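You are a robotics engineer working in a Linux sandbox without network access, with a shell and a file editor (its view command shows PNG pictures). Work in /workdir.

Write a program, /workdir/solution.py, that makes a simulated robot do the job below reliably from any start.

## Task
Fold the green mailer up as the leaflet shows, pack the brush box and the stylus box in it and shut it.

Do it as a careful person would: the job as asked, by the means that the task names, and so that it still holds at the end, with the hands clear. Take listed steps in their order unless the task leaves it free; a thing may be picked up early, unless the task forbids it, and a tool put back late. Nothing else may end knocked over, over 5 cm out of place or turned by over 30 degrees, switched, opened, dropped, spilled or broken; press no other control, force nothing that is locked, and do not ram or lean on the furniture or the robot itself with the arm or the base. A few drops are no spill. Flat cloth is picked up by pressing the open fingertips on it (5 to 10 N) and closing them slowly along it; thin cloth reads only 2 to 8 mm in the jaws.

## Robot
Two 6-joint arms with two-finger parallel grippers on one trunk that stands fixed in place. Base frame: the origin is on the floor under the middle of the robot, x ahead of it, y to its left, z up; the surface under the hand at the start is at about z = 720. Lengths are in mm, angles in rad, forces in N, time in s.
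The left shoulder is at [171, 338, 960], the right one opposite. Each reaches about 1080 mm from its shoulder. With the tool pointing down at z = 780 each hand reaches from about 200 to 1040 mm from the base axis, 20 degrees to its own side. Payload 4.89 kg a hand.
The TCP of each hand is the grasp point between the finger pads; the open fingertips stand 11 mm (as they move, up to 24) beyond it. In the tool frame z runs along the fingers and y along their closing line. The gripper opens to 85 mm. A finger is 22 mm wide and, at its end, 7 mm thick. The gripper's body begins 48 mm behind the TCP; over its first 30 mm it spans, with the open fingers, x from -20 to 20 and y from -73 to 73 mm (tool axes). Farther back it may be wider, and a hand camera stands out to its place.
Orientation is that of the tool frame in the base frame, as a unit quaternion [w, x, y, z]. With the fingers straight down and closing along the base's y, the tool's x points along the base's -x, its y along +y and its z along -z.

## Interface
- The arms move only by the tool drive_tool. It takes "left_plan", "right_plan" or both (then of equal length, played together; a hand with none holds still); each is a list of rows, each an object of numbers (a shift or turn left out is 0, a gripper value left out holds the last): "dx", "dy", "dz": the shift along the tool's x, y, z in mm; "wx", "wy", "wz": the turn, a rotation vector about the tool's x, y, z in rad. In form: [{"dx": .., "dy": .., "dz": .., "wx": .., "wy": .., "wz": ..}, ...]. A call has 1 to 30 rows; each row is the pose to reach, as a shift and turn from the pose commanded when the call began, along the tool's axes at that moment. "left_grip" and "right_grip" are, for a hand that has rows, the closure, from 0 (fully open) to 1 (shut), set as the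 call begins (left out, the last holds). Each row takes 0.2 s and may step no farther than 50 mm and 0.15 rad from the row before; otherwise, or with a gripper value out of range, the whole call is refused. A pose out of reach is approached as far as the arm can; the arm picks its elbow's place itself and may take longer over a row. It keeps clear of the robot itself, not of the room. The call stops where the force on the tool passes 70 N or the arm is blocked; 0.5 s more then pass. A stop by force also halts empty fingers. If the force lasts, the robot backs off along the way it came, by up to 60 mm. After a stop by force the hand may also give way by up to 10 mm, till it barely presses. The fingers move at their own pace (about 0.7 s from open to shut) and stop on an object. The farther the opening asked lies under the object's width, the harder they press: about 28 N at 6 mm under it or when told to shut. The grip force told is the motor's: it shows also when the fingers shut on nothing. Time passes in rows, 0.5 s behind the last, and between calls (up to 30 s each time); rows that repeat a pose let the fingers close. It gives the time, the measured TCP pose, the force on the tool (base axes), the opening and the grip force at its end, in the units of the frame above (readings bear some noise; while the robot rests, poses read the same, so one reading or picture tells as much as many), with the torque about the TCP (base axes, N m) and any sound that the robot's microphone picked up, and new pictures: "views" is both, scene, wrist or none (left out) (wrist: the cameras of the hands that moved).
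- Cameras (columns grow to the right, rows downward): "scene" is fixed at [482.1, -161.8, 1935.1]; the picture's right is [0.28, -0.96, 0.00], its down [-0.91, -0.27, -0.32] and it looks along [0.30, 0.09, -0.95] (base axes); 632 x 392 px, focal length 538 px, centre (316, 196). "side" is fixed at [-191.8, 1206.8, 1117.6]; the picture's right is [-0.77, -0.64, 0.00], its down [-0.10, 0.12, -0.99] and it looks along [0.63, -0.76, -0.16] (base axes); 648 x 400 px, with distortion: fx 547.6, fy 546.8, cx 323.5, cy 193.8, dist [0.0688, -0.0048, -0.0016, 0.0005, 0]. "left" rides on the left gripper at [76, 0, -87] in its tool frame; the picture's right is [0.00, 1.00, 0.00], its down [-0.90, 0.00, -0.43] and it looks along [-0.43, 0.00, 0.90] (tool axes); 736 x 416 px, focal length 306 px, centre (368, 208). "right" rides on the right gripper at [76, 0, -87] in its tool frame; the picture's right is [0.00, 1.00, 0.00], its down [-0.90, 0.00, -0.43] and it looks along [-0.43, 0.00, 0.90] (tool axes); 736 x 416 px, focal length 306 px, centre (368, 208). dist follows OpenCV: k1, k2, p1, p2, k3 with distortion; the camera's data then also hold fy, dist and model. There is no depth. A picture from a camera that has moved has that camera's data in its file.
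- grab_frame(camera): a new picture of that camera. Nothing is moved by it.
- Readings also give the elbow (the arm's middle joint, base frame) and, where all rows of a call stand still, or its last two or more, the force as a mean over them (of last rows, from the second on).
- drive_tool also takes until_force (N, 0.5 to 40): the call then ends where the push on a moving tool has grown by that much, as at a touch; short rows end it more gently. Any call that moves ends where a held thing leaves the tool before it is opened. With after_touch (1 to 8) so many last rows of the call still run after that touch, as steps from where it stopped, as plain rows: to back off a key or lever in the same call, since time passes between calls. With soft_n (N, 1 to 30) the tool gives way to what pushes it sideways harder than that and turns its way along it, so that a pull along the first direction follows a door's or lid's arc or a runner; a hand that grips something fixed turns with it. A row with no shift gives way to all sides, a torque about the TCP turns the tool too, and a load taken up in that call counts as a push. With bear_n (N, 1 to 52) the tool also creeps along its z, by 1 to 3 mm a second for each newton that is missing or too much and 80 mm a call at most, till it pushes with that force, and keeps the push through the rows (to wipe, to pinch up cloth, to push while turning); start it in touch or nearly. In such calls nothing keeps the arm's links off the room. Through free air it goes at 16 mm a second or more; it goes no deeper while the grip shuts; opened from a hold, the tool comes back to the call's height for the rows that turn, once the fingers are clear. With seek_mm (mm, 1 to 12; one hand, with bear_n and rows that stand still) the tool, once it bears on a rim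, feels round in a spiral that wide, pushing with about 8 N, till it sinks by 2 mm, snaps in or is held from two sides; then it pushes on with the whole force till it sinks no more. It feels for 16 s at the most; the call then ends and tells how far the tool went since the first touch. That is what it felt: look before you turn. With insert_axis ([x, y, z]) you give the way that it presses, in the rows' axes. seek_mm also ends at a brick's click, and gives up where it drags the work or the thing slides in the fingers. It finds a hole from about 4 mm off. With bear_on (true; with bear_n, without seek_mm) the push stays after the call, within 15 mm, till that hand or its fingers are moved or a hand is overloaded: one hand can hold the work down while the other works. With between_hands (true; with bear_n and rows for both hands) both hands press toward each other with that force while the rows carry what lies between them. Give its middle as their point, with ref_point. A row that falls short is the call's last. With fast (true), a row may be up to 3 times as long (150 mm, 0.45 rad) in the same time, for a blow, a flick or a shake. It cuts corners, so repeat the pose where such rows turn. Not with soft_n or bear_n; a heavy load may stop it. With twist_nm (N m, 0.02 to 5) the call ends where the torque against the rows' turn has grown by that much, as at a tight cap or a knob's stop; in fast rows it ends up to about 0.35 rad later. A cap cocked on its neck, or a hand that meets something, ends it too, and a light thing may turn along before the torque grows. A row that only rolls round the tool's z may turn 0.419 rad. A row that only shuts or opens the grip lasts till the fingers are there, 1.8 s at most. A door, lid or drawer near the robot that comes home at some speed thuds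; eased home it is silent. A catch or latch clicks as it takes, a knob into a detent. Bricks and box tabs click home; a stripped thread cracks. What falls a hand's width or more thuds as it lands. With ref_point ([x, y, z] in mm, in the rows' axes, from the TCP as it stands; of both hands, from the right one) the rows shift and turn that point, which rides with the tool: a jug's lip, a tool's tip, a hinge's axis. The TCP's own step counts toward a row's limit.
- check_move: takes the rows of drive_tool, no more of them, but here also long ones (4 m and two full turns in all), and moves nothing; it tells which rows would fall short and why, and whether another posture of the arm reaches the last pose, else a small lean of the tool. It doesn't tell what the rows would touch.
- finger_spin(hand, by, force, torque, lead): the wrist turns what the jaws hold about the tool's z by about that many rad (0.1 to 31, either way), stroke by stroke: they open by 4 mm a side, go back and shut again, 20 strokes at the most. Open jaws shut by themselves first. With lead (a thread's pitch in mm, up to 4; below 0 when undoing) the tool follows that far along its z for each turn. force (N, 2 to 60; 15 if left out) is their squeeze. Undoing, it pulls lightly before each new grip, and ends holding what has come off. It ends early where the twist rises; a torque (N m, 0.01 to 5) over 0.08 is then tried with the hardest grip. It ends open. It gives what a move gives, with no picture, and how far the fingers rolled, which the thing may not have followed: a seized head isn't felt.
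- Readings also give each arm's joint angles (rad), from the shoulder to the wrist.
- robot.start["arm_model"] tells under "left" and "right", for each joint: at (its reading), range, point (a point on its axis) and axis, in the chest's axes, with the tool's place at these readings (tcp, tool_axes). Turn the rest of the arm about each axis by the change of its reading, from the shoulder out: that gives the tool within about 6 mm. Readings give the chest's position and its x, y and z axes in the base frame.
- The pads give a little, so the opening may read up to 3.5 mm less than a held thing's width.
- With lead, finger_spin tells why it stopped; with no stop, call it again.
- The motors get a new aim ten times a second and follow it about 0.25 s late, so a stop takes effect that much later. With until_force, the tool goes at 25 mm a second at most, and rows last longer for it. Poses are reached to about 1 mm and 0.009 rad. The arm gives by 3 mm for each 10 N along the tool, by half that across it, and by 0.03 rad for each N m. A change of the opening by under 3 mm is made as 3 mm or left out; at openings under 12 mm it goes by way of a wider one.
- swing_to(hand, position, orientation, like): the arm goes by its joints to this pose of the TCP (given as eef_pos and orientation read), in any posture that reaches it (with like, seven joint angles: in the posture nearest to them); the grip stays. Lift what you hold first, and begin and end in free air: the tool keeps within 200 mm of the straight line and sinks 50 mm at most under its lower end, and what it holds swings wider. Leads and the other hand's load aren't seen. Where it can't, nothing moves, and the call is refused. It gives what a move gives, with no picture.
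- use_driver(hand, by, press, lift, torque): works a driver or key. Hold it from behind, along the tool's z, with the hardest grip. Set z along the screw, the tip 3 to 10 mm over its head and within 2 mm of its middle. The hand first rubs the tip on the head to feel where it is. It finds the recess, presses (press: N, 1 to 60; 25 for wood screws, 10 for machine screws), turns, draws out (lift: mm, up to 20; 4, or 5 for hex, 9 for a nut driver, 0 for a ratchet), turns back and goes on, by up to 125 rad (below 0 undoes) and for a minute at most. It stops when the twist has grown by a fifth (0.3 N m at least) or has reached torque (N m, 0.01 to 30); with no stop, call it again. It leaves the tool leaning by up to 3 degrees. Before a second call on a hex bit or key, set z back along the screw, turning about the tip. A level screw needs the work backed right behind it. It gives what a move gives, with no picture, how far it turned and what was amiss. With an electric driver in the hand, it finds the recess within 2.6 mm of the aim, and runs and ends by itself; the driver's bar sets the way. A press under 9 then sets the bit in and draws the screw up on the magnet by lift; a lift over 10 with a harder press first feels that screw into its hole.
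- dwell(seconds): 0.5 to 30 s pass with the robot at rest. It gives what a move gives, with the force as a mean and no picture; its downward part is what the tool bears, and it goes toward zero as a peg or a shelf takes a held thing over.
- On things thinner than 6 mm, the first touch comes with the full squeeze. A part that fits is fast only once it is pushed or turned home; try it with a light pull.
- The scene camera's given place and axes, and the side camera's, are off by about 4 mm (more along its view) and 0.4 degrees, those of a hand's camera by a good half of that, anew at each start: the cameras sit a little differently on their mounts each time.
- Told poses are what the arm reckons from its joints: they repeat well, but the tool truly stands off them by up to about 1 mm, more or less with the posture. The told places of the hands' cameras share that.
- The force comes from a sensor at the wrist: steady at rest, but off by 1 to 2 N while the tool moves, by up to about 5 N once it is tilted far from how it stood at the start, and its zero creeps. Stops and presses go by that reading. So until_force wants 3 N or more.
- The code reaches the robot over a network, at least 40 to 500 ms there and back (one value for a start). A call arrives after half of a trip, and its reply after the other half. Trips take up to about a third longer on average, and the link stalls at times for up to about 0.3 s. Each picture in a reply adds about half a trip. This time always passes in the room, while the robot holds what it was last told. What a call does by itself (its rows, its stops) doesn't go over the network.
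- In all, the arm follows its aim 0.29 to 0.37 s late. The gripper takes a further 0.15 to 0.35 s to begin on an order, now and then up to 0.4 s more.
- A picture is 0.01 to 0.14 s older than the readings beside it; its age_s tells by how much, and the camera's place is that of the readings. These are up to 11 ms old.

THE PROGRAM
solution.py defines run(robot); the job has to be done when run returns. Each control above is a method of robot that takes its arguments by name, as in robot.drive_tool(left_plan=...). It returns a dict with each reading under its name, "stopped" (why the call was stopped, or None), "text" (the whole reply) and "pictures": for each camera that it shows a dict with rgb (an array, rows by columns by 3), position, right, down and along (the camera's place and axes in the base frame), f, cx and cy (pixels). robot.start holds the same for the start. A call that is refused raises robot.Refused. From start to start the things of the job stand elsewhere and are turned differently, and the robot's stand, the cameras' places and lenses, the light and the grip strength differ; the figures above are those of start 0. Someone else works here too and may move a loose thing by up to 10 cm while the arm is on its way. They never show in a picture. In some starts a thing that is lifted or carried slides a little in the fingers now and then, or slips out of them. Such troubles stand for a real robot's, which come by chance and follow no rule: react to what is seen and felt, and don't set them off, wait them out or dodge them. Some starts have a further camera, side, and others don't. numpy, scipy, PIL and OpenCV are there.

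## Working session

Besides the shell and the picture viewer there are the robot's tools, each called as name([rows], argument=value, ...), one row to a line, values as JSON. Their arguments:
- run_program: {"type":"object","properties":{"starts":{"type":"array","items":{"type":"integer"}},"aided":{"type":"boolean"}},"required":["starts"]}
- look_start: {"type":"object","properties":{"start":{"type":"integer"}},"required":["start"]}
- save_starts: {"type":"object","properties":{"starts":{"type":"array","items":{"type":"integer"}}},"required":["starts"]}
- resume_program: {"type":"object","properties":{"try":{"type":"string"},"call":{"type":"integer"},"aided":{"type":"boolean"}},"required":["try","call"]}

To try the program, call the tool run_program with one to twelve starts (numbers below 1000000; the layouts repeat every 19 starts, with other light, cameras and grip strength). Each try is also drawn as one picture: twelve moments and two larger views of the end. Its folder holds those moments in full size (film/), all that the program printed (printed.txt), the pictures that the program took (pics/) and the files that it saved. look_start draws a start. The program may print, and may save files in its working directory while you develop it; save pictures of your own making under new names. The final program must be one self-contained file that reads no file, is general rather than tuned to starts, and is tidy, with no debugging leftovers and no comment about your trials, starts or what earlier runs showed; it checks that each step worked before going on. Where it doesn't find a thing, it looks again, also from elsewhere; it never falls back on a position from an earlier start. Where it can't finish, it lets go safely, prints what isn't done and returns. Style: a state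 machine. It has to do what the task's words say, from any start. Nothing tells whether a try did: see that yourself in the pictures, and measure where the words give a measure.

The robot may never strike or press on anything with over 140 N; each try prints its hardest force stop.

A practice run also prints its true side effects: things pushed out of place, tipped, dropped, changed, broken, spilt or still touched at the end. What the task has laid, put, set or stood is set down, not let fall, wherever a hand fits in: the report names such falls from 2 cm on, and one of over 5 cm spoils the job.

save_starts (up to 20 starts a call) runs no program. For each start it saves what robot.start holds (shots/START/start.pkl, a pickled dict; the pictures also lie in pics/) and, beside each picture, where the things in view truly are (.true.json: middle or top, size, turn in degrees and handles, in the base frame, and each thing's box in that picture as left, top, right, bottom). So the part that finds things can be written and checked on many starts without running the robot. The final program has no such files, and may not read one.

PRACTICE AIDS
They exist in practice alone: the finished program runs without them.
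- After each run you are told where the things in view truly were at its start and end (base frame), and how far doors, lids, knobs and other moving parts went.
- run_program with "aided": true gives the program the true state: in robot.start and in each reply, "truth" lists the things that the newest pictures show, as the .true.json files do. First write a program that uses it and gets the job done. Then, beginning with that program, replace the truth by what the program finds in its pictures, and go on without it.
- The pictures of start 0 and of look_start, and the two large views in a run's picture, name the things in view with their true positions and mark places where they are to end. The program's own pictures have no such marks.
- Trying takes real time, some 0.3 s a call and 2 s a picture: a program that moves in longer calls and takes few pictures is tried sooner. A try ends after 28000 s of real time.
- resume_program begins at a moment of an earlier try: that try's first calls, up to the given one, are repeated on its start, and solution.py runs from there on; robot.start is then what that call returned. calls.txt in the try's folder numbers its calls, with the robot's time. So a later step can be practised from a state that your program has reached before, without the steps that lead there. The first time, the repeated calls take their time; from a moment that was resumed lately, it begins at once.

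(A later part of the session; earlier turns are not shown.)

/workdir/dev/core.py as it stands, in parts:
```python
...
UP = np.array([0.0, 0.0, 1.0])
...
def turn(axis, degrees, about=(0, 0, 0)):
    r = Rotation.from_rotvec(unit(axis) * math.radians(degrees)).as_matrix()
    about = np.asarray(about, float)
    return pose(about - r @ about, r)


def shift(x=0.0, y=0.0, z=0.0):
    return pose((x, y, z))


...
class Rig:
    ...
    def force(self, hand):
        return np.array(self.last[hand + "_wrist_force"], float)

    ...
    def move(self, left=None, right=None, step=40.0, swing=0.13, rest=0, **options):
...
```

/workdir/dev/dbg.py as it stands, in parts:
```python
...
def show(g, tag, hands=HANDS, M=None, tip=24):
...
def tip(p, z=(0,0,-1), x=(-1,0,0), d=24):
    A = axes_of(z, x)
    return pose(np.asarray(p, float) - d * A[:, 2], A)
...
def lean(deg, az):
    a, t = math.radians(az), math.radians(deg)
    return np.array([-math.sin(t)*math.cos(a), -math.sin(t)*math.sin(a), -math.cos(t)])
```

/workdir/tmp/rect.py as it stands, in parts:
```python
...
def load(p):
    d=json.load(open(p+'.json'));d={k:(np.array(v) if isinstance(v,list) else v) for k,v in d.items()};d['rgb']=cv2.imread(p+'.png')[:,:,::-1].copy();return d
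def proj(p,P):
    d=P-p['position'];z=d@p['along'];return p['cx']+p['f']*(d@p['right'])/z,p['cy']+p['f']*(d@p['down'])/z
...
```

View /workdir/tmp/a.png

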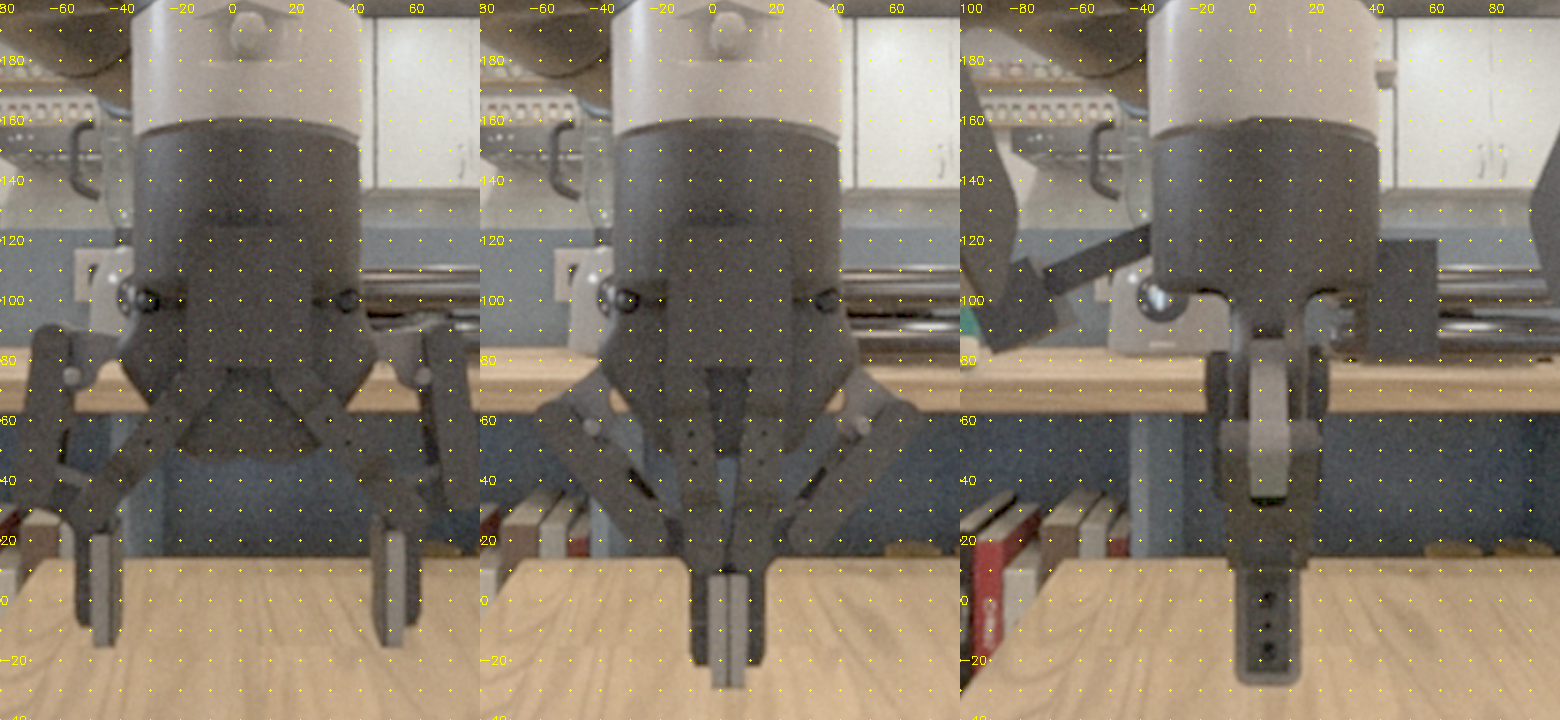

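resume_program(try="004_start7", call=31, aided=true)

```text
start 7: the program ran to its end; ended at 84 s after 8 calls; force stops 0; side effects: post box is still touched; picture: runs/005_start7/film.png
truly, at the start (base frame, mm): green mailer middle [826.0, -2.0, 721.0], turned 91.0 degrees; brush box middle [947.0, -244.0, 729.0], turned 63.0 degrees; green mailer inside top [822.0, -2.0, 723.0], turned 91.0 degrees; stylus box middle [931.0, 276.0, 729.0], turned -68.0 degrees; green mailer left lid wing middle [667.0, -102.0, 721.0], turned to 0.0 degrees (shut 90.0, open 0.0); green mailer left inner wall middle [828.0, -183.0, 721.0], turned to -0.0 degrees (shut 90.0, open 0.0); green mailer left back ear middle [748.0, -110.0, 721.0], turned to 0.0 degrees (shut 90.0, open 0.0); green mailer left wall top middle [827.0, -152.0, 721.0], turned to -0.0 degrees (shut 90.0, open 0.0); green mailer left outer wall middle [827.0, -119.0, 721.0], turned to -0.0 degrees (shut 90.0, open 0.0); green mailer right lid wing middle [665.0, 94.0, 721.0], turned to 0.0 degrees (shut 90.0, open 0.0); green mailer right inner wall middle [823.0, 180.0, 721.0], turned to -0.0 degrees (shut 90.0, open 0.0); green mailer lid middle [666.0, -4.0, 721.0], turned to -0.0 degrees (shut 90.0, open 0.0); green mailer right back ear middle [745.0, 105.0, 721.0], turned to 0.0 degrees (shut 90.0, open 0.0); green mailer tuck flap middle [591.0, -5.0, 721.0], turned to -0.0 degrees (shut 90.0, open 0.0); green mailer right wall top middle [824.0, 148.0, 721.0], turned to -0.0 degrees (shut 90.0, open 0.0); green mailer back wall middle [745.0, -3.0, 721.0], turned to -0.0 degrees (shut 90.0, open 0.0)
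truly, at the end (base frame, mm): green mailer middle [743.0, -3.0, 721.0], turned 87.0 degrees; brush box middle [947.0, -244.0, 729.0], turned 63.0 degrees; green mailer inside top [739.0, -3.0, 723.0], turned 87.0 degrees; stylus box middle [931.0, 276.0, 729.0], turned -68.0 degrees; green mailer right outer wall middle [748.0, 114.0, 722.0], turned to 0.0 degrees (shut 90.0, open 0.0); green mailer front wall middle [823.0, -7.0, 722.0], turned to 0.4 degrees (shut 90.0, open 0.0); green mailer left front ear middle [816.0, -114.0, 722.0], turned to 0.0 degrees (shut 90.0, open 0.0); green mailer right back ear middle [669.0, 108.0, 722.0], turned to 0.0 degrees (shut 90.0, open 0.0); green mailer back wall middle [662.0, 1.0, 721.0], turned to 0.0 degrees (shut 90.0, open 0.0); green mailer right wall top middle [750.0, 147.0, 722.0], turned to 0.0 degrees (shut 90.0, open 0.0); green mailer right front ear middle [827.0, 100.0, 722.0], turned to 0.0 degrees (shut 90.0, open 0.0); green mailer right inner wall middle [752.0, 178.0, 722.0], turned to 0.0 degrees (shut 90.0, open 0.0); green mailer left outer wall middle [737.0, -120.0, 722.0], turned to 0.0 degrees (shut 90.0, open 0.0); green mailer right lid wing middle [588.0, 103.0, 722.0], turned to 0.1 degrees (shut 90.0, open 0.0); green mailer lid middle [583.0, 5.0, 721.0], turned to -0.0 degrees (shut 90.0, open 0.0); green mailer left wall top middle [735.0, -153.0, 722.0], turned to 0.0 degrees (shut 90.0, open 0.0)
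truly, parts that move: green mailer left lid wing turns from 90 (shut) to 0 (open) degrees: 0 at the start, 0 to 0 on the way, 0 at the end; green mailer left inner wall turns from 90 (shut) to 0 (open) degrees: -0 at the start, -0 to -0 on the way, 0 at the end; green mailer left back ear turns from 90 (shut) to 0 (open) degrees: 0 at the start, 0 to 0 on the way, 0 at the end; green mailer left wall top turns from 90 (shut) to 0 (open) degrees: -0 at the start, -0 to -0 on the way, 0 at the end; green mailer left outer wall turns from 90 (shut) to 0 (open) degrees: -0 at the start, -0 to -0 on the way, 0 at the end; green mailer right lid wing turns from 90 (shut) to 0 (open) degrees: 0 at the start, 0 to 0.1 on the way, 0.1 at the end; green mailer right inner wall turns from 90 (shut) to 0 (open) degrees: -0 at the start, -0 to -0 on the way, 0 at the end; green mailer lid turns from 90 (shut) to 0 (open) degrees: -0 at the start, -0 to -0 on the way, -0 at the end
[72] e: L p[49.8  9.4  7.5] f[ 1.9  4.  13.3] g0.0 R p[ -45.5 -127.2   14.6] f[-0.4 -0.1 -0.4] g0.0
[73] e: L p[49.8  9.4  7.5] f[ 1.9  4.2 13.4] g0.0 R p[ -45.6 -127.7    1.2] f[-0.5 -0.2 -0.2] g0.0
[75] edge: L p[50.   9.8  8.1] f[1.7 1.4 2.4] g0.0 R p[ -44.9 -119.6    1. ] f[-0.1 -0.2 -0.2] g0.0 STOP stopped in row 7 (right hand): the force on the tool changed
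[77] lift 0.7 1: L p[49.9  9.7  7.5] f[ 1.9  4.1 14.5] g0.0 R p[ -45.1 -118.8    1.1] f[-0.3  0.2 -0.1] g0.0
[79] lift 1 3: L p[49.9  9.7  7.5] f[ 1.7  4.4 14.9] g0.0 R p[ -45.2 -118.5    2.7] f[-0.4 -0.6 -0.2] g0.0
[80] lift 1.2 6: L p[49.9  9.7  7.5] f[ 1.7  4.  14.7] g0.0 R p[ -45.2 -118.1    6.4] f[-0.9 -0.1 -0.1] g0.0
      M[743, -3, 721] yaw87 t0 F=0 B=0 lfe=0 rfe=0 rbe=0 lo=0 ro=0 lt=0 rt=0 ri=0 lid=-0 rw=0
[82] lift 2 10: L p[49.9  9.7  7.5] f[ 1.9  3.9 14.6] g0.0 R p[ -45.3 -117.6   10.1] f[-0.2 -0.2 -0.3] g0.0
[84] lift 4 15: L p[49.9  9.7  7.5] f[ 1.8  3.7 14.6] g0.0 R p[ -45.  -115.7   14.9] f[-0.2  0.3 -0.5] g0.0
      M[743, -3, 721] yaw87 t0 F=0 B=0 lfe=0 rfe=0 rbe=0 lo=0 ro=0 lt=0 rt=0 ri=0 lid=-0 rw=0
```

```bash
cd /workdir; cat > dev/e2.py <<'E'
def run(robot):
    g = Rig(robot)
    M = shift(743,-3,719.2) @ turn(UP,87)
    hold = lambda z: M @ tip([28,25,z], lean(25,40), (1,1,0))
    lift = lambda y,z,t=0: M @ tip([28,y,z], lean(t,-90), (0,-1,0))
    H=hold(1.5)
    g.move(left=[shift(z=20)@g.aim['left'],hold(25),H], right=[shift(z=20)@g.aim['right'],lift(-128,25),lift(-128,1.2)],rest=2); show(g,'e',M=M)
    for y in (-121,-119.5,-118,-116.5):
        g.move(left=H, right=lift(y,1.2),step=2,rest=2); show(g,'edge',M=M)
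        if np.linalg.norm(g.force('right')[:2])>4: break
    for d,z in ((0.2,3),(0.5,6),(1,10),(2.2,15)):
        g.move(left=H,right=lift(y+d,z),step=2,rest=2,views='wrist' if z in(6,15) else None); show(g,f'lift {d} {z}',M=M)
E
cat dev/core.py dev/dbg.py dev/e2.py > solution.py
```

```text
(no output)
```

resume_program(try="005_start7", call=39, aided=true)

```text
start 7: the program ran to its end; ended at 98 s after 7 calls; force stops 0; side effects: post box is still touched; picture: runs/006_start7/film.png
truly, at the start (base frame, mm): green mailer middle [826.0, -2.0, 721.0], turned 91.0 degrees; brush box middle [947.0, -244.0, 729.0], turned 63.0 degrees; green mailer inside top [822.0, -2.0, 723.0], turned 91.0 degrees; stylus box middle [931.0, 276.0, 729.0], turned -68.0 degrees; green mailer left lid wing middle [667.0, -102.0, 721.0], turned to 0.0 degrees (shut 90.0, open 0.0); green mailer left inner wall middle [828.0, -183.0, 721.0], turned to -0.0 degrees (shut 90.0, open 0.0); green mailer left back ear middle [748.0, -110.0, 721.0], turned to 0.0 degrees (shut 90.0, open 0.0); green mailer left wall top middle [827.0, -152.0, 721.0], turned to -0.0 degrees (shut 90.0, open 0.0); green mailer left outer wall middle [827.0, -119.0, 721.0], turned to -0.0 degrees (shut 90.0, open 0.0); green mailer right lid wing middle [665.0, 94.0, 721.0], turned to 0.0 degrees (shut 90.0, open 0.0); green mailer right inner wall middle [823.0, 180.0, 721.0], turned to -0.0 degrees (shut 90.0, open 0.0); green mailer lid middle [666.0, -4.0, 721.0], turned to -0.0 degrees (shut 90.0, open 0.0); green mailer right back ear middle [745.0, 105.0, 721.0], turned to 0.0 degrees (shut 90.0, open 0.0); green mailer tuck flap middle [591.0, -5.0, 721.0],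 turned to -0.0 degrees (shut 90.0, open 0.0); green mailer right wall top middle [824.0, 148.0, 721.0], turned to -0.0 degrees (shut 90.0, open 0.0); green mailer back wall middle [745.0, -3.0, 721.0], turned to -0.0 degrees (shut 90.0, open 0.0)
truly, at the end (base frame, mm): green mailer middle [743.0, -3.0, 721.0], turned 87.0 degrees; brush box middle [947.0, -244.0, 729.0], turned 63.0 degrees; green mailer inside top [739.0, -3.0, 723.0], turned 87.0 degrees; stylus box middle [931.0, 276.0, 729.0], turned -68.0 degrees; green mailer front wall middle [823.0, -7.0, 722.0], turned to 1.2 degrees (shut 90.0, open 0.0); green mailer back wall middle [663.0, 1.0, 722.0], turned to 0.0 degrees (shut 90.0, open 0.0); green mailer right back ear middle [669.0, 108.0, 722.0], turned to 0.0 degrees (shut 90.0, open 0.0); green mailer right outer wall middle [749.0, 114.0, 722.0], turned to 0.0 degrees (shut 90.0, open 0.0); green mailer right front ear middle [827.0, 100.0, 722.0], turned to 0.0 degrees (shut 90.0, open 0.0); green mailer right wall top middle [750.0, 146.0, 722.0], turned to 0.0 degrees (shut 90.0, open 0.0); green mailer lid middle [584.0, 4.0, 722.0], turned to -0.0 degrees (shut 90.0, open 0.0); green mailer left front ear middle [817.0, -114.0, 722.0], turned to 0.0 degrees (shut 90.0, open 0.0); green mailer right lid wing middle [588.0, 102.0, 722.0], turned to 0.1 degrees (shut 90.0, open 0.0); green mailer right inner wall middle [752.0, 178.0, 722.0], turned to 0.0 degrees (shut 90.0, open 0.0); green mailer left back ear middle [659.0, -107.0, 722.0], turned to 0.0 degrees (shut 90.0, open 0.0); green mailer left outer wall middle [738.0, -121.0, 722.0], turned to 0.0 degrees (shut 90.0, open 0.0)
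truly, parts that move: green mailer left lid wing turns from 90 (shut) to 0 (open) degrees: 0 at the start, 0 to 0 on the way, 0 at the end; green mailer left inner wall turns from 90 (shut) to 0 (open) degrees: -0 at the start, -0 to -0 on the way, -0 at the end; green mailer left back ear turns from 90 (shut) to 0 (open) degrees: 0 at the start, 0 to 0 on the way, 0 at the end; green mailer left wall top turns from 90 (shut) to 0 (open) degrees: -0 at the start, -0 to -0 on the way, 0 at the end; green mailer left outer wall turns from 90 (shut) to 0 (open) degrees: -0 at the start, -0 to -0 on the way, 0 at the end; green mailer right lid wing turns from 90 (shut) to 0 (open) degrees: 0 at the start, 0 to 0.1 on the way, 0.1 at the end; green mailer right inner wall turns from 90 (shut) to 0 (open) degrees: -0 at the start, -0 to -0 on the way, 0 at the end; green mailer lid turns from 90 (shut) to 0 (open) degrees: -0 at the start, -0 to -0 on the way, -0 at the end
[87] e: L p[27.5 24.3  7.6] f[ 2.1  4.7 25.9] g0.0 R p[  27.8 -127.8    1.6] f[-0.5 -0.1  0.1] g0.0
[89] edge: L p[27.5 24.3  7.6] f[ 1.8  4.6 25.9] g0.0 R p[  27.5 -120.6    1.2] f[-0.8 -0.2 -0.1] g0.0
[90] edge: L p[27.5 24.3  7.6] f[ 1.7  4.7 26. ] g0.0 R p[  27.4 -120.4    1.6] f[-0.5 -4.2 -0.3] g0.0
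[92] lift 0.2 3: L p[27.5 24.3  7.6] f[ 1.7  4.7 25.8] g0.0 R p[  27.5 -120.4    3.2] f[-0.1 -4.2 -1. ] g0.0
[94] lift 0.5 6: L p[27.5 24.3  7.6] f[ 1.7  4.4 26. ] g0.0 R p[  27.7 -118.9    5.6] f[-0.4 -0.  -0.5] g0.0
      M[743, -3, 721] yaw87 t0 F=1 B=0 lfe=0 rfe=0 lbe=0 rbe=0 lo=0 ro=0 rt=0 ri=0 lid=-0 rw=0
[96] lift 1 10: L p[27.5 24.1  7.6] f[ 1.7  4.3 25.7] g0.0 R p[  27.5 -118.3    9.3] f[-0.4 -0.2 -0.5] g0.0
[98] lift 2.2 15: L p[27.5 24.1  7.6] f[ 1.7  4.1 25.6] g0.0 R p[  27.5 -117.8   14.6] f[-0.2 -0.2 -0.2] g0.0
      M[743, -3, 721] yaw87 t0 F=1 B=0 lfe=0 rfe=0 lbe=0 rbe=0 lo=0 ro=0 rt=0 ri=0 lid=-0 rw=0
```

```bash
cd /workdir; cat > dev/e2.py <<'E'
def run(robot):
    g = Rig(robot)
    M = shift(743,-3,719.2) @ turn(UP,87)
    hold = lambda z: M @ tip([28,25,z], lean(25,40), (1,1,0))
    lift = lambda y,z,t=0: M @ tip([28,y,z], lean(t,-90), (0,-1,0))
    H=g.aim['left']
    g.move(left=H, right=[lift(-128,15),lift(-128,-1.0)],rest=2); show(g,'e',M=M)
    y=-117.5
    g.move(left=H, right=lift(y,-0.5),step=2,rest=1); show(g,'edge',M=M)
    for d,z in ((0.3,4),(1,9),(2.2,15),(4.5,22)):
        g.move(left=H,right=lift(y+d,z),step=2,views='wrist' if z in(4,9,15,22) else None); show(g,f'lift {d} {z}',M=M)
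E
cat dev/core.py dev/dbg.py dev/e2.py > solution.py
```

```text
(no output)
```

resume_program(try="006_start7", call=46, aided=true)

```text
start 7: the program ran to its end; ended at 108 s after 6 calls; force stops 0; side effects: post box is still touched; post box front is still touched; picture: runs/007_start7/film.png
truly, at the start (base frame, mm): green mailer middle [826.0, -2.0, 721.0], turned 91.0 degrees; brush box middle [947.0, -244.0, 729.0], turned 63.0 degrees; green mailer inside top [822.0, -2.0, 723.0], turned 91.0 degrees; stylus box middle [931.0, 276.0, 729.0], turned -68.0 degrees; green mailer left lid wing middle [667.0, -102.0, 721.0], turned to 0.0 degrees (shut 90.0, open 0.0); green mailer left inner wall middle [828.0, -183.0, 721.0], turned to -0.0 degrees (shut 90.0, open 0.0); green mailer left back ear middle [748.0, -110.0, 721.0], turned to 0.0 degrees (shut 90.0, open 0.0); green mailer left wall top middle [827.0, -152.0, 721.0], turned to -0.0 degrees (shut 90.0, open 0.0); green mailer left outer wall middle [827.0, -119.0, 721.0], turned to -0.0 degrees (shut 90.0, open 0.0); green mailer right lid wing middle [665.0, 94.0, 721.0], turned to 0.0 degrees (shut 90.0, open 0.0); green mailer right inner wall middle [823.0, 180.0, 721.0], turned to -0.0 degrees (shut 90.0, open 0.0); green mailer lid middle [666.0, -4.0, 721.0], turned to -0.0 degrees (shut 90.0, open 0.0); green mailer right back ear middle [745.0, 105.0, 721.0], turned to 0.0 degrees (shut 90.0, open 0.0); green mailer tuck flap middle [591.0, -5.0, 721.0], turned to -0.0 degrees (shut 90.0, open 0.0); green mailer right wall top middle [824.0, 148.0, 721.0], turned to -0.0 degrees (shut 90.0, open 0.0); green mailer back wall middle [745.0, -3.0, 721.0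], turned to -0.0 degrees (shut 90.0, open 0.0)
truly, at the end (base frame, mm): green mailer middle [743.0, -3.0, 721.0], turned 87.0 degrees; brush box middle [947.0, -244.0, 729.0], turned 63.0 degrees; green mailer inside top [739.0, -3.0, 723.0], turned 87.0 degrees; stylus box middle [931.0, 276.0, 729.0], turned -68.0 degrees; green mailer front wall middle [821.0, -7.0, 733.0], turned to 22.9 degrees (shut 90.0, open 0.0); green mailer back wall middle [662.0, 1.0, 722.0], turned to 0.0 degrees (shut 90.0, open 0.0); green mailer right back ear middle [669.0, 108.0, 722.0], turned to 0.0 degrees (shut 90.0, open 0.0); green mailer right outer wall middle [749.0, 114.0, 722.0], turned to 0.0 degrees (shut 90.0, open 0.0); green mailer right front ear middle [825.0, 100.0, 732.0], turned to 0.0 degrees (shut 90.0, open 0.0); green mailer right wall top middle [750.0, 146.0, 722.0], turned to 0.0 degrees (shut 90.0, open 0.0); green mailer lid middle [584.0, 5.0, 722.0], turned to -0.0 degrees (shut 90.0, open 0.0); green mailer left front ear middle [814.0, -114.0, 732.0], turned to 0.0 degrees (shut 90.0, open 0.0); green mailer right lid wing middle [588.0, 103.0, 722.0], turned to 0.1 degrees (shut 90.0, open 0.0); green mailer right inner wall middle [752.0, 178.0, 722.0], turned to 0.0 degrees (shut 90.0, open 0.0); green mailer left back ear middle [658.0, -107.0, 722.0], turned to 0.0 degrees (shut 90.0, open 0.0); green mailer left outer wall middle [737.0, -121.0, 722.0], turned to 0.0 degrees (shut 90.0, open 0.0)
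truly, parts that move: green mailer left lid wing turns from 90 (shut) to 0 (open) degrees: 0 at the start, 0 to 0 on the way, 0 at the end; green mailer left inner wall turns from 90 (shut) to 0 (open) degrees: -0 at the start, -0 to -0 on the way, -0 at the end; green mailer left back ear turns from 90 (shut) to 0 (open) degrees: 0 at the start, 0 to 0 on the way, 0 at the end; green mailer left wall top turns from 90 (shut) to 0 (open) degrees: -0 at the start, -0 to -0 on the way, 0 at the end; green mailer left outer wall turns from 90 (shut) to 0 (open) degrees: -0 at the start, -0 to -0 on the way, 0 at the end; green mailer right lid wing turns from 90 (shut) to 0 (open) degrees: 0 at the start, 0 to 0.1 on the way, 0.1 at the end; green mailer right inner wall turns from 90 (shut) to 0 (open) degrees: -0 at the start, -0 to -0 on the way, 0 at the end; green mailer lid turns from 90 (shut) to 0 (open) degrees: -0 at the start, -0 to -0 on the way, -0 at the end
[99] e: L p[27.5 24.   7.8] f[ 1.7  4.3 25.5] g0.0 R p[  28.5 -127.7   -0.3] f[-0.9 -0.3  2.2] g0.0
[102] edge: L p[27.5 24.   7.8] f[ 1.7  4.1 25.8] g0.0 R p[  27.6 -120.4   -0.5] f[ 0.2 -7.6  0.3] g0.0
[103] lift 0.3 4: L p[27.5 24.   7.8] f[ 1.6  4.8 26. ] g0.0 R p[  27.7 -120.4    2.9] f[  0.3 -10.7  -1.3] g0.0
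      M[743, -3, 721] yaw87 t0 F=4 B=0 lfe=0 rfe=0 lbe=0 rbe=0 lo=0 ro=0 rt=0 ri=0 lid=-0 rw=0
[104] lift 1 9: L p[27.5 24.   7.8] f[ 1.6  4.9 25.9] g0.0 R p[  27.8 -119.7    8.2] f[ 0.4 -9.7 -1.8] g0.0
      M[743, -3, 721] yaw87 t0 F=10 B=0 lfe=0 rfe=0 lbe=0 rbe=0 lo=0 ro=0 rt=0 ri=0 lid=-0 rw=0
[106] lift 2.2 15: L p[27.5 24.2  7.8] f[ 2.   5.5 26.1] g0.0 R p[  27.4 -118.3   13.4] f[-0.1 -9.8 -2.7] g0.0
      M[743, -3, 722] yaw87 t0 F=15 B=0 lfe=0 rfe=0 lbe=0 rbe=0 lo=0 ro=0 rt=0 ri=0 lid=-0 rw=0
[108] lift 4.5 22: L p[27.5 24.3  7.8] f[ 2.   5.6 26.2] g0.0 R p[  27.5 -115.9   21.2] f[ 0.4 -8.8 -1.4] g0.0
      M[743, -3, 721] yaw87 t0 F=23 B=0 lfe=0 rfe=0 lbe=0 rbe=0 lo=0 ro=0 rt=0 ri=0 lid=-0 rw=0
```

```bash
cd /workdir; cat > dev/e2.py <<'E'
def run(robot):
    g = Rig(robot)
    M = shift(743,-3,719.2) @ turn(UP,87)
    lift = lambda y,z,t=0: M @ tip([28,y,z], lean(t,-90), (0,-1,0))
    H=g.aim['left']
    def at(a):
        t=math.radians(a)
        z=min(58*math.sin(t)-8, 45)
        if a<=90: return lift(-51.5-58*math.cos(t)-1.35*math.sin(t)-11,max(z,10))
        return lift(-51.5-1.35/math.sin(t)+(z-1.35)*math.tan(t-math.pi/2)-11,z)
    last=25
    for a in (45,70,90,110,130):
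        g.move(left=H,right=[at(b) for b in range(last,a+1,5)],rest=1,views='wrist'); show(g,f'fold {a}',['right'],M=M)
        p=g.aim['right']
        g.move(left=H,right=[at(b) for b in range(a,max(a-45,15),-5)],rest=1,views='wrist'); show(g,f'back',['right'],M=M)
        last=max(a-40,20)
    g.last=robot.dwell(seconds=20)
    g.move(left=H,right=g.aim['right'],views='wrist'); show(g,f'wait',['right'],M=M)
E
cat dev/core.py dev/dbg.py dev/e2.py > solution.py
```

```text
(no output)
```

resume_program(try="007_start7", call=52, aided=true)

```text
start 7: the program ran to its end; ended at 159 s after 12 calls; force stops 0; side effects: post box is still touched; post box front is still touched; picture: runs/008_start7/film.png
truly, at the start (base frame, mm): green mailer middle [826.0, -2.0, 721.0], turned 91.0 degrees; brush box middle [947.0, -244.0, 729.0], turned 63.0 degrees; green mailer inside top [822.0, -2.0, 723.0], turned 91.0 degrees; stylus box middle [931.0, 276.0, 729.0], turned -68.0 degrees; green mailer left lid wing middle [667.0, -102.0, 721.0], turned to 0.0 degrees (shut 90.0, open 0.0); green mailer left inner wall middle [828.0, -183.0, 721.0], turned to -0.0 degrees (shut 90.0, open 0.0); green mailer left back ear middle [748.0, -110.0, 721.0], turned to 0.0 degrees (shut 90.0, open 0.0); green mailer left wall top middle [827.0, -152.0, 721.0], turned to -0.0 degrees (shut 90.0, open 0.0); green mailer left outer wall middle [827.0, -119.0, 721.0], turned to -0.0 degrees (shut 90.0, open 0.0); green mailer right lid wing middle [665.0, 94.0, 721.0], turned to 0.0 degrees (shut 90.0, open 0.0); green mailer right inner wall middle [823.0, 180.0, 721.0], turned to -0.0 degrees (shut 90.0, open 0.0); green mailer lid middle [666.0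, -4.0, 721.0], turned to -0.0 degrees (shut 90.0, open 0.0); green mailer right back ear middle [745.0, 105.0, 721.0], turned to 0.0 degrees (shut 90.0, open 0.0); green mailer tuck flap middle [591.0, -5.0, 721.0], turned to -0.0 degrees (shut 90.0, open 0.0); green mailer right wall top middle [824.0, 148.0, 721.0], turned to -0.0 degrees (shut 90.0, open 0.0); green mailer back wall middle [745.0, -3.0, 721.0], turned to -0.0 degrees (shut 90.0, open 0.0)
truly, at the end (base frame, mm): green mailer middle [743.0, -3.0, 721.0], turned 87.0 degrees; brush box middle [947.0, -244.0, 729.0], turned 63.0 degrees; green mailer inside top [739.0, -3.0, 723.0], turned 87.0 degrees; stylus box middle [931.0, 276.0, 729.0], turned -68.0 degrees; green mailer front wall middle [793.0, -6.0, 750.0], turned to 93.6 degrees (shut 90.0, open 0.0); green mailer back wall middle [662.0, 1.0, 722.0], turned to 0.0 degrees (shut 90.0, open 0.0); green mailer right front ear middle [798.0, 101.0, 749.0], turned to 0.0 degrees (shut 90.0, open 0.0); green mailer right back ear middle [669.0, 108.0, 722.0], turned to 0.0 degrees (shut 90.0, open 0.0); green mailer right outer wall middle [749.0, 114.0, 722.0], turned to 0.0 degrees (shut 90.0, open 0.0); green mailer right wall top middle [751.0, 146.0, 722.0], turned to 0.0 degrees (shut 90.0, open 0.0); green mailer lid middle [584.0, 5.0, 722.0], turned to -0.0 degrees (shut 90.0, open 0.0); green mailer left front ear middle [787.0, -113.0, 749.0], turned to 0.0 degrees (shut 90.0, open 0.0); green mailer right lid wing middle [588.0, 103.0, 722.0], turned to 0.1 degrees (shut 90.0, open 0.0); green mailer right inner wall middle [752.0, 178.0, 722.0], turned to 0.0 degrees (shut 90.0, open 0.0); green mailer left back ear middle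 [659.0, -107.0, 722.0], turned to 0.0 degrees (shut 90.0, open 0.0); green mailer left outer wall middle [737.0, -121.0, 722.0], turned to 0.0 degrees (shut 90.0, open 0.0)
truly, parts that move: green mailer left lid wing turns from 90 (shut) to 0 (open) degrees: 0 at the start, 0 to 0 on the way, 0 at the end; green mailer left inner wall turns from 90 (shut) to 0 (open) degrees: -0 at the start, -0 to -0 on the way, -0 at the end; green mailer left back ear turns from 90 (shut) to 0 (open) degrees: 0 at the start, 0 to 0 on the way, 0 at the end; green mailer left wall top turns from 90 (shut) to 0 (open) degrees: -0 at the start, -0 to -0 on the way, -0 at the end; green mailer left outer wall turns from 90 (shut) to 0 (open) degrees: -0 at the start, -0 to -0 on the way, 0 at the end; green mailer right lid wing turns from 90 (shut) to 0 (open) degrees: 0 at the start, 0 to 0.1 on the way, 0.1 at the end; green mailer right inner wall turns from 90 (shut) to 0 (open) degrees: -0 at the start, -0 to -0 on the way, 0 at the end; green mailer lid turns from 90 (shut) to 0 (open) degrees: -0 at the start, -0 to -0 on the way, -0 at the end
[110] fold 45: R p[  27.5 -106.4   36.7] f[ -1.6 -12.1   4.2] g0.0
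      M[743, -3, 721] yaw87 t0 F=42 B=0 lfe=0 rfe=0 lbe=0 rbe=0 lo=0 ro=0 rt=0 ri=0 lid=-0 rw=0
[112] back: R p[  27.7 -118.1   14.1] f[-1.2 -9.6  2.8] g0.0
      M[743, -3, 721] yaw87 t0 F=16 B=0 lfe=0 rfe=0 lbe=0 rbe=0 lo=0 ro=0 rt=0 ri=0 lid=-0 rw=0
[115] fold 70: R p[ 28.4 -82.4  45.5] f[-0.3 -4.2  0.9] g0.0
      M[743, -3, 721] yaw87 t0 F=71 B=0 lfe=0 rfe=0 lbe=0 rbe=0 lo=0 ro=0 rt=0 ri=0 lid=-0 lw=0 rw=0
[118] back: R p[  28.8 -110.8   21.3] f[-0.2 -0.1 -0.1] g0.0
      M[743, -3, 721] yaw87 t0 F=34 B=0 lfe=0 rfe=0 lbe=0 rbe=0 lo=0 ro=0 rt=0 ri=0 lid=-0 rw=0
[122] fold 90: R p[ 28.9 -62.   45.5] f[-0.1 -4.6 -0.1] g0.0
      M[743, -3, 721] yaw87 t0 F=92 B=0 lfe=0 rfe=0 lbe=0 rbe=0 lo=0 ro=0 rt=0 ri=0 lid=-0 lw=0 rw=0
[124] back: R p[ 28.6 -98.1  36.7] f[ 0.2 -0.6  0.1] g0.0
      M[743, -3, 721] yaw87 t0 F=53 B=0 lfe=0 rfe=0 lbe=0 rbe=0 lo=0 ro=0 rt=0 ri=0 lid=-0 lw=0 rw=0
[128] fold 110: R p[ 29.  -46.3  46.5] f[-0.  -3.3  0.6] g0.0
      M[743, -3, 721] yaw87 t0 F=111 B=0 lfe=0 rfe=0 lbe=0 rbe=0 lo=0 ro=0 rt=0 ri=0 lid=-0 lw=0 rw=0
[131] back: R p[ 29.1 -80.6  45. ] f[-0.4 -0.2 -0.3] g0.0
      M[743, -3, 721] yaw87 t0 F=73 B=0 lfe=0 rfe=0 lbe=0 rbe=0 lo=0 ro=0 rt=0 ri=0 lid=-0 lw=0 rw=0
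[135] fold 130: R p[ 29.  -33.1  39.9] f[-0.9 -4.7  3.5] g0.0
      M[743, -3, 721] yaw87 t0 F=129 B=0 lfe=0 rfe=0 lbe=0 rbe=0 lo=0 ro=0 rt=0 ri=0 lid=-0 rw=0
[138] back: R p[ 29.  -61.3  45.1] f[-0.7 -0.9 -0.1] g0.0
      M[743, -3, 721] yaw87 t0 F=93 B=0 lfe=0 rfe=0 lbe=0 rbe=0 lo=0 ro=0 rt=0 ri=0 lid=-0 lw=0 rw=0
[159] wait: R p[ 28.9 -61.3  45.5] f[-0.5 -1.4 -0.9] g0.0
      M[743, -3, 721] yaw87 t0 F=94 B=0 lfe=0 rfe=0 lbe=0 rbe=0 lo=0 ro=0 rt=0 ri=0 lid=-0 lw=0 rw=0
```

```bash
cd /workdir; cat > tmp/edge.py <<'E'
import pickle,numpy as np,cv2,sys
sys.path.insert(0,'tmp');from rect import proj
import json
out=[]
for s in range(19):
    p=pickle.load(open(f'shots/{s}/start.pkl','rb'))['pictures']['scene']
    Y,X=np.meshgrid(np.arange(700,-700,-4.5),np.arange(1300,300,-4.5))
    u,v=proj(p,np.stack([X,Y,X*0+720],-1))
    im=cv2.remap(p['rgb'][:,:,::-1].copy(),u.astype('f4'),v.astype('f4'),cv2.INTER_LINEAR)
    for x in (400,500,600): cv2.line(im,(0,int((1300-x)/4.5)),(400,int((1300-x)/4.5)),(255,255,0),1)
    cv2.putText(im,str(s),(5,20),0,.7,(0,255,255),2);out.append(im)
out.append(out[0]*0)
cv2.imwrite('tmp/a.png',np.vstack([np.hstack(out[i:i+5]) for i in range(0,20,5)]))
E
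python3 tmp/edge.py
```

```text
(no output)
```

View /workdir/tmp/a.png

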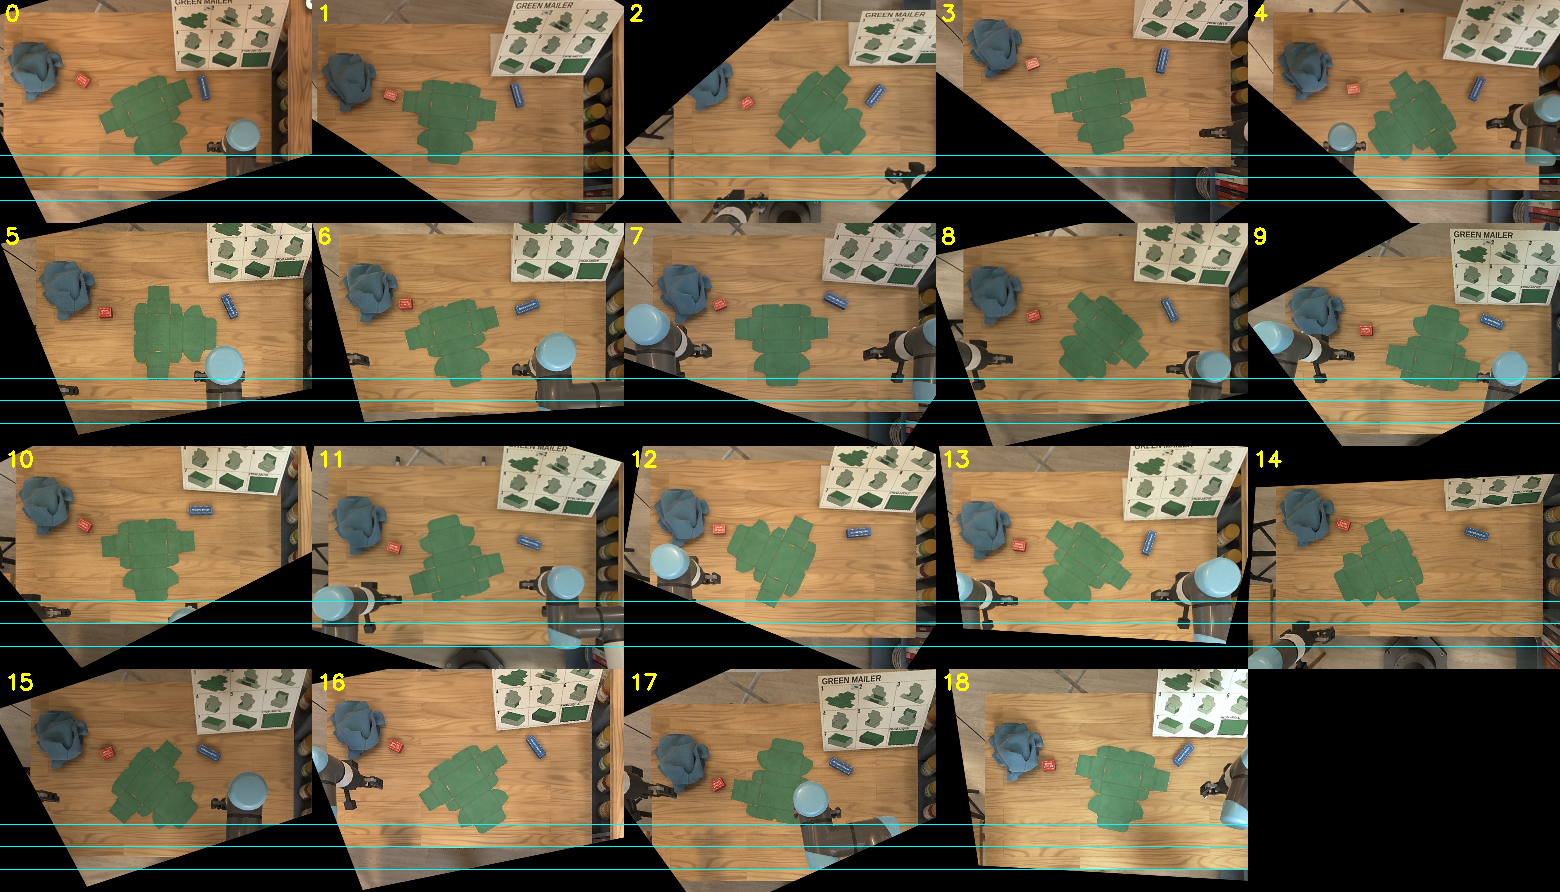

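```bash
cd /workdir
cat > dev/model.py <<'E'


# ---------------------------------------------------------------- the mailer
# Its frame: origin under the middle of the floor, x along the long side, y toward the lid, z up.

CARD = 2.7
MID = CARD / 2
WALL_Y, WALL_H = 51.5, 58.1
EAR_X, SIDE_X, TOP_X, INNER_X, END_X = 84.8, 88.2, 146.3, 153.1, 209.8
LID_Y, TUCK_Y, END_Y, WING_X = 109.6, 209.1, 260.5, 77.0
SIDES = {"left": -1, "right": 1}


def mirrored(half):
    return half + [(-x, y) for x, y in reversed(half)]


def build_panels():
    """name -> (parent, a point on the crease, the crease's axis, outline in the flat blank)"""
    notch = [(0, -98.6), (5.5, -100.1), (9.5, -104.1), (11, -LID_Y)]
    panels = {
        "floor": (None, None, None, mirrored([(SIDE_X, -WALL_Y), (SIDE_X, WALL_Y)])),
        "front": ("floor", (0, -WALL_Y), (-1, 0), mirrored(notch + [(86, -LID_Y), (86, -WALL_Y)])[:-1]),
        "back": ("floor", (0, WALL_Y), (1, 0), mirrored([(86, WALL_Y), (86, LID_Y)])),
        "lid": ("back", (0, LID_Y), (1, 0), mirrored([(78.4, LID_Y), (78.4, TUCK_Y)])),
        "tuck": ("lid", (0, TUCK_Y), (1, 0), mirrored([(74, TUCK_Y), (74, 240), (72.4, 248), (68, 254.5), (61.5, 259), (53.5, END_Y)])),
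    }
    ear = [(EAR_X, 54.3), (129, 54.3), (133, 58.3), (133, 92), (108, 106), (EAR_X, 107.2)]
    wing = [(WING_X, 111.5), (88, 113.3), (99, 119), (110, 129.5), (120, 142.5), (127.3, 155), (127.3, 185.5), (WING_X, 203)]
    for side, s in SIDES.items():
        def flip(points, t=1):
            return [(s * x, t * y) for x, y in points]
        axis = (0, -s)
        panels.update({
            side + " front ear": ("front", (s * EAR_X, 0), axis, flip(ear, -1)),
            side + " back ear": ("back", (s * EAR_X, 0), axis, flip(ear)),
            side + " outer": ("floor", (s * SIDE_X, 0), axis, flip([(SIDE_X, -52.8), (147.7, -52.8), (147.7, 52.8), (SIDE_X, 52.8)])),
            side + " top": (side + " outer", (s * TOP_X, 0), axis, flip([(TOP_X, -49.3), (INNER_X, -49.3), (INNER_X, 49.3), (TOP_X, 49.3)])),
            side + " inner": (side + " top", (s * INNER_X, 0), axis, flip([(INNER_X, -49.2), (END_X, -46), (END_X, 46), (INNER_X, 49.2)])),
            side + " wing": ("lid", (s * WING_X, 0), axis, flip(wing)),
        })
    return panels


PANELS = build_panels()


def panel_poses(angles):
    """Where each panel's flat outline goes at these fold angles (degrees; left out is flat)."""
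    poses = {}
    for name, (parent, point, axis, _) in PANELS.items():
        poses[name] = np.eye(4) if parent is None else poses[parent] @ turn((*axis, 0), angles.get(name, 0.0), (*point, MID))
    return poses


def outline(name, z=MID):
    flat = np.array(PANELS[name][3], float)
    return np.column_stack([flat, np.full(len(flat), z)])
E
cat > dev/see.py <<'E'


# ---------------------------------------------------------------- seeing

def project(picture, points):
    d = np.asarray(points, float) - picture["position"]
    depth = np.maximum(d @ picture["along"], 1.0)
    return np.stack([picture["cx"] - 0.5 + picture["f"] * (d @ picture["right"]) / depth,
                     picture["cy"] - 0.5 + picture["f"] * (d @ picture["down"]) / depth], -1)


def sample(image, pixels, outside=np.nan):
    shape = pixels.shape[:-1]
    grid = pixels.reshape(shape[0], -1, 2).astype(np.float32)
    values = cv2.remap(image.astype(np.float32), grid, None, cv2.INTER_LINEAR, borderValue=(outside,) * 4)
    return values.reshape(shape + image.shape[2:])


def colours(picture):
    """Masks of the green card and of bare wood."""
    rgb = cv2.GaussianBlur(picture["rgb"].astype(np.float32), (0, 0), 0.8)
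    r, g, b = np.moveaxis(rgb, -1, 0)
    total = r + g + b + 20
    green = ((g - r) / total > 0.045) & ((g - b) / total > 0.045)
    wood = ((r - g) / total > 0.035) & ((r - b) / total > 0.11)
    return green, wood
E
cat > tmp/col.py <<'E'
import sys,pickle;sys.path.insert(0,'tmp')
exec(open('dev/core.py').read()+open('dev/model.py').read()+open('dev/see.py').read())
from rect import load
out=[]
ps=[pickle.load(open(f'shots/{s}/start.pkl','rb'))['pictures'][c] for s,c in ((0,'scene'),(0,'right'),(0,'left'),(15,'scene'),(13,'scene'),(18,'scene'),(3,'right'),(5,'left'),(8,'right'),(9,'left'),(10,'right'),(12,'left'))]
for p in ps:
    g,w=colours(p);im=p['rgb'][:,:,::-1].copy();m=im//2;m[g]=(0,255,0);m[w]=(0,100,200)
    out.append(np.hstack([cv2.resize(im,(330,190)),cv2.resize(m,(330,190))]))
cv2.imwrite('tmp/a.png',np.vstack([np.hstack(out[i:i+2]) for i in range(0,12,2)]))
E
python3 tmp/col.py
```

```text
(no output)
```

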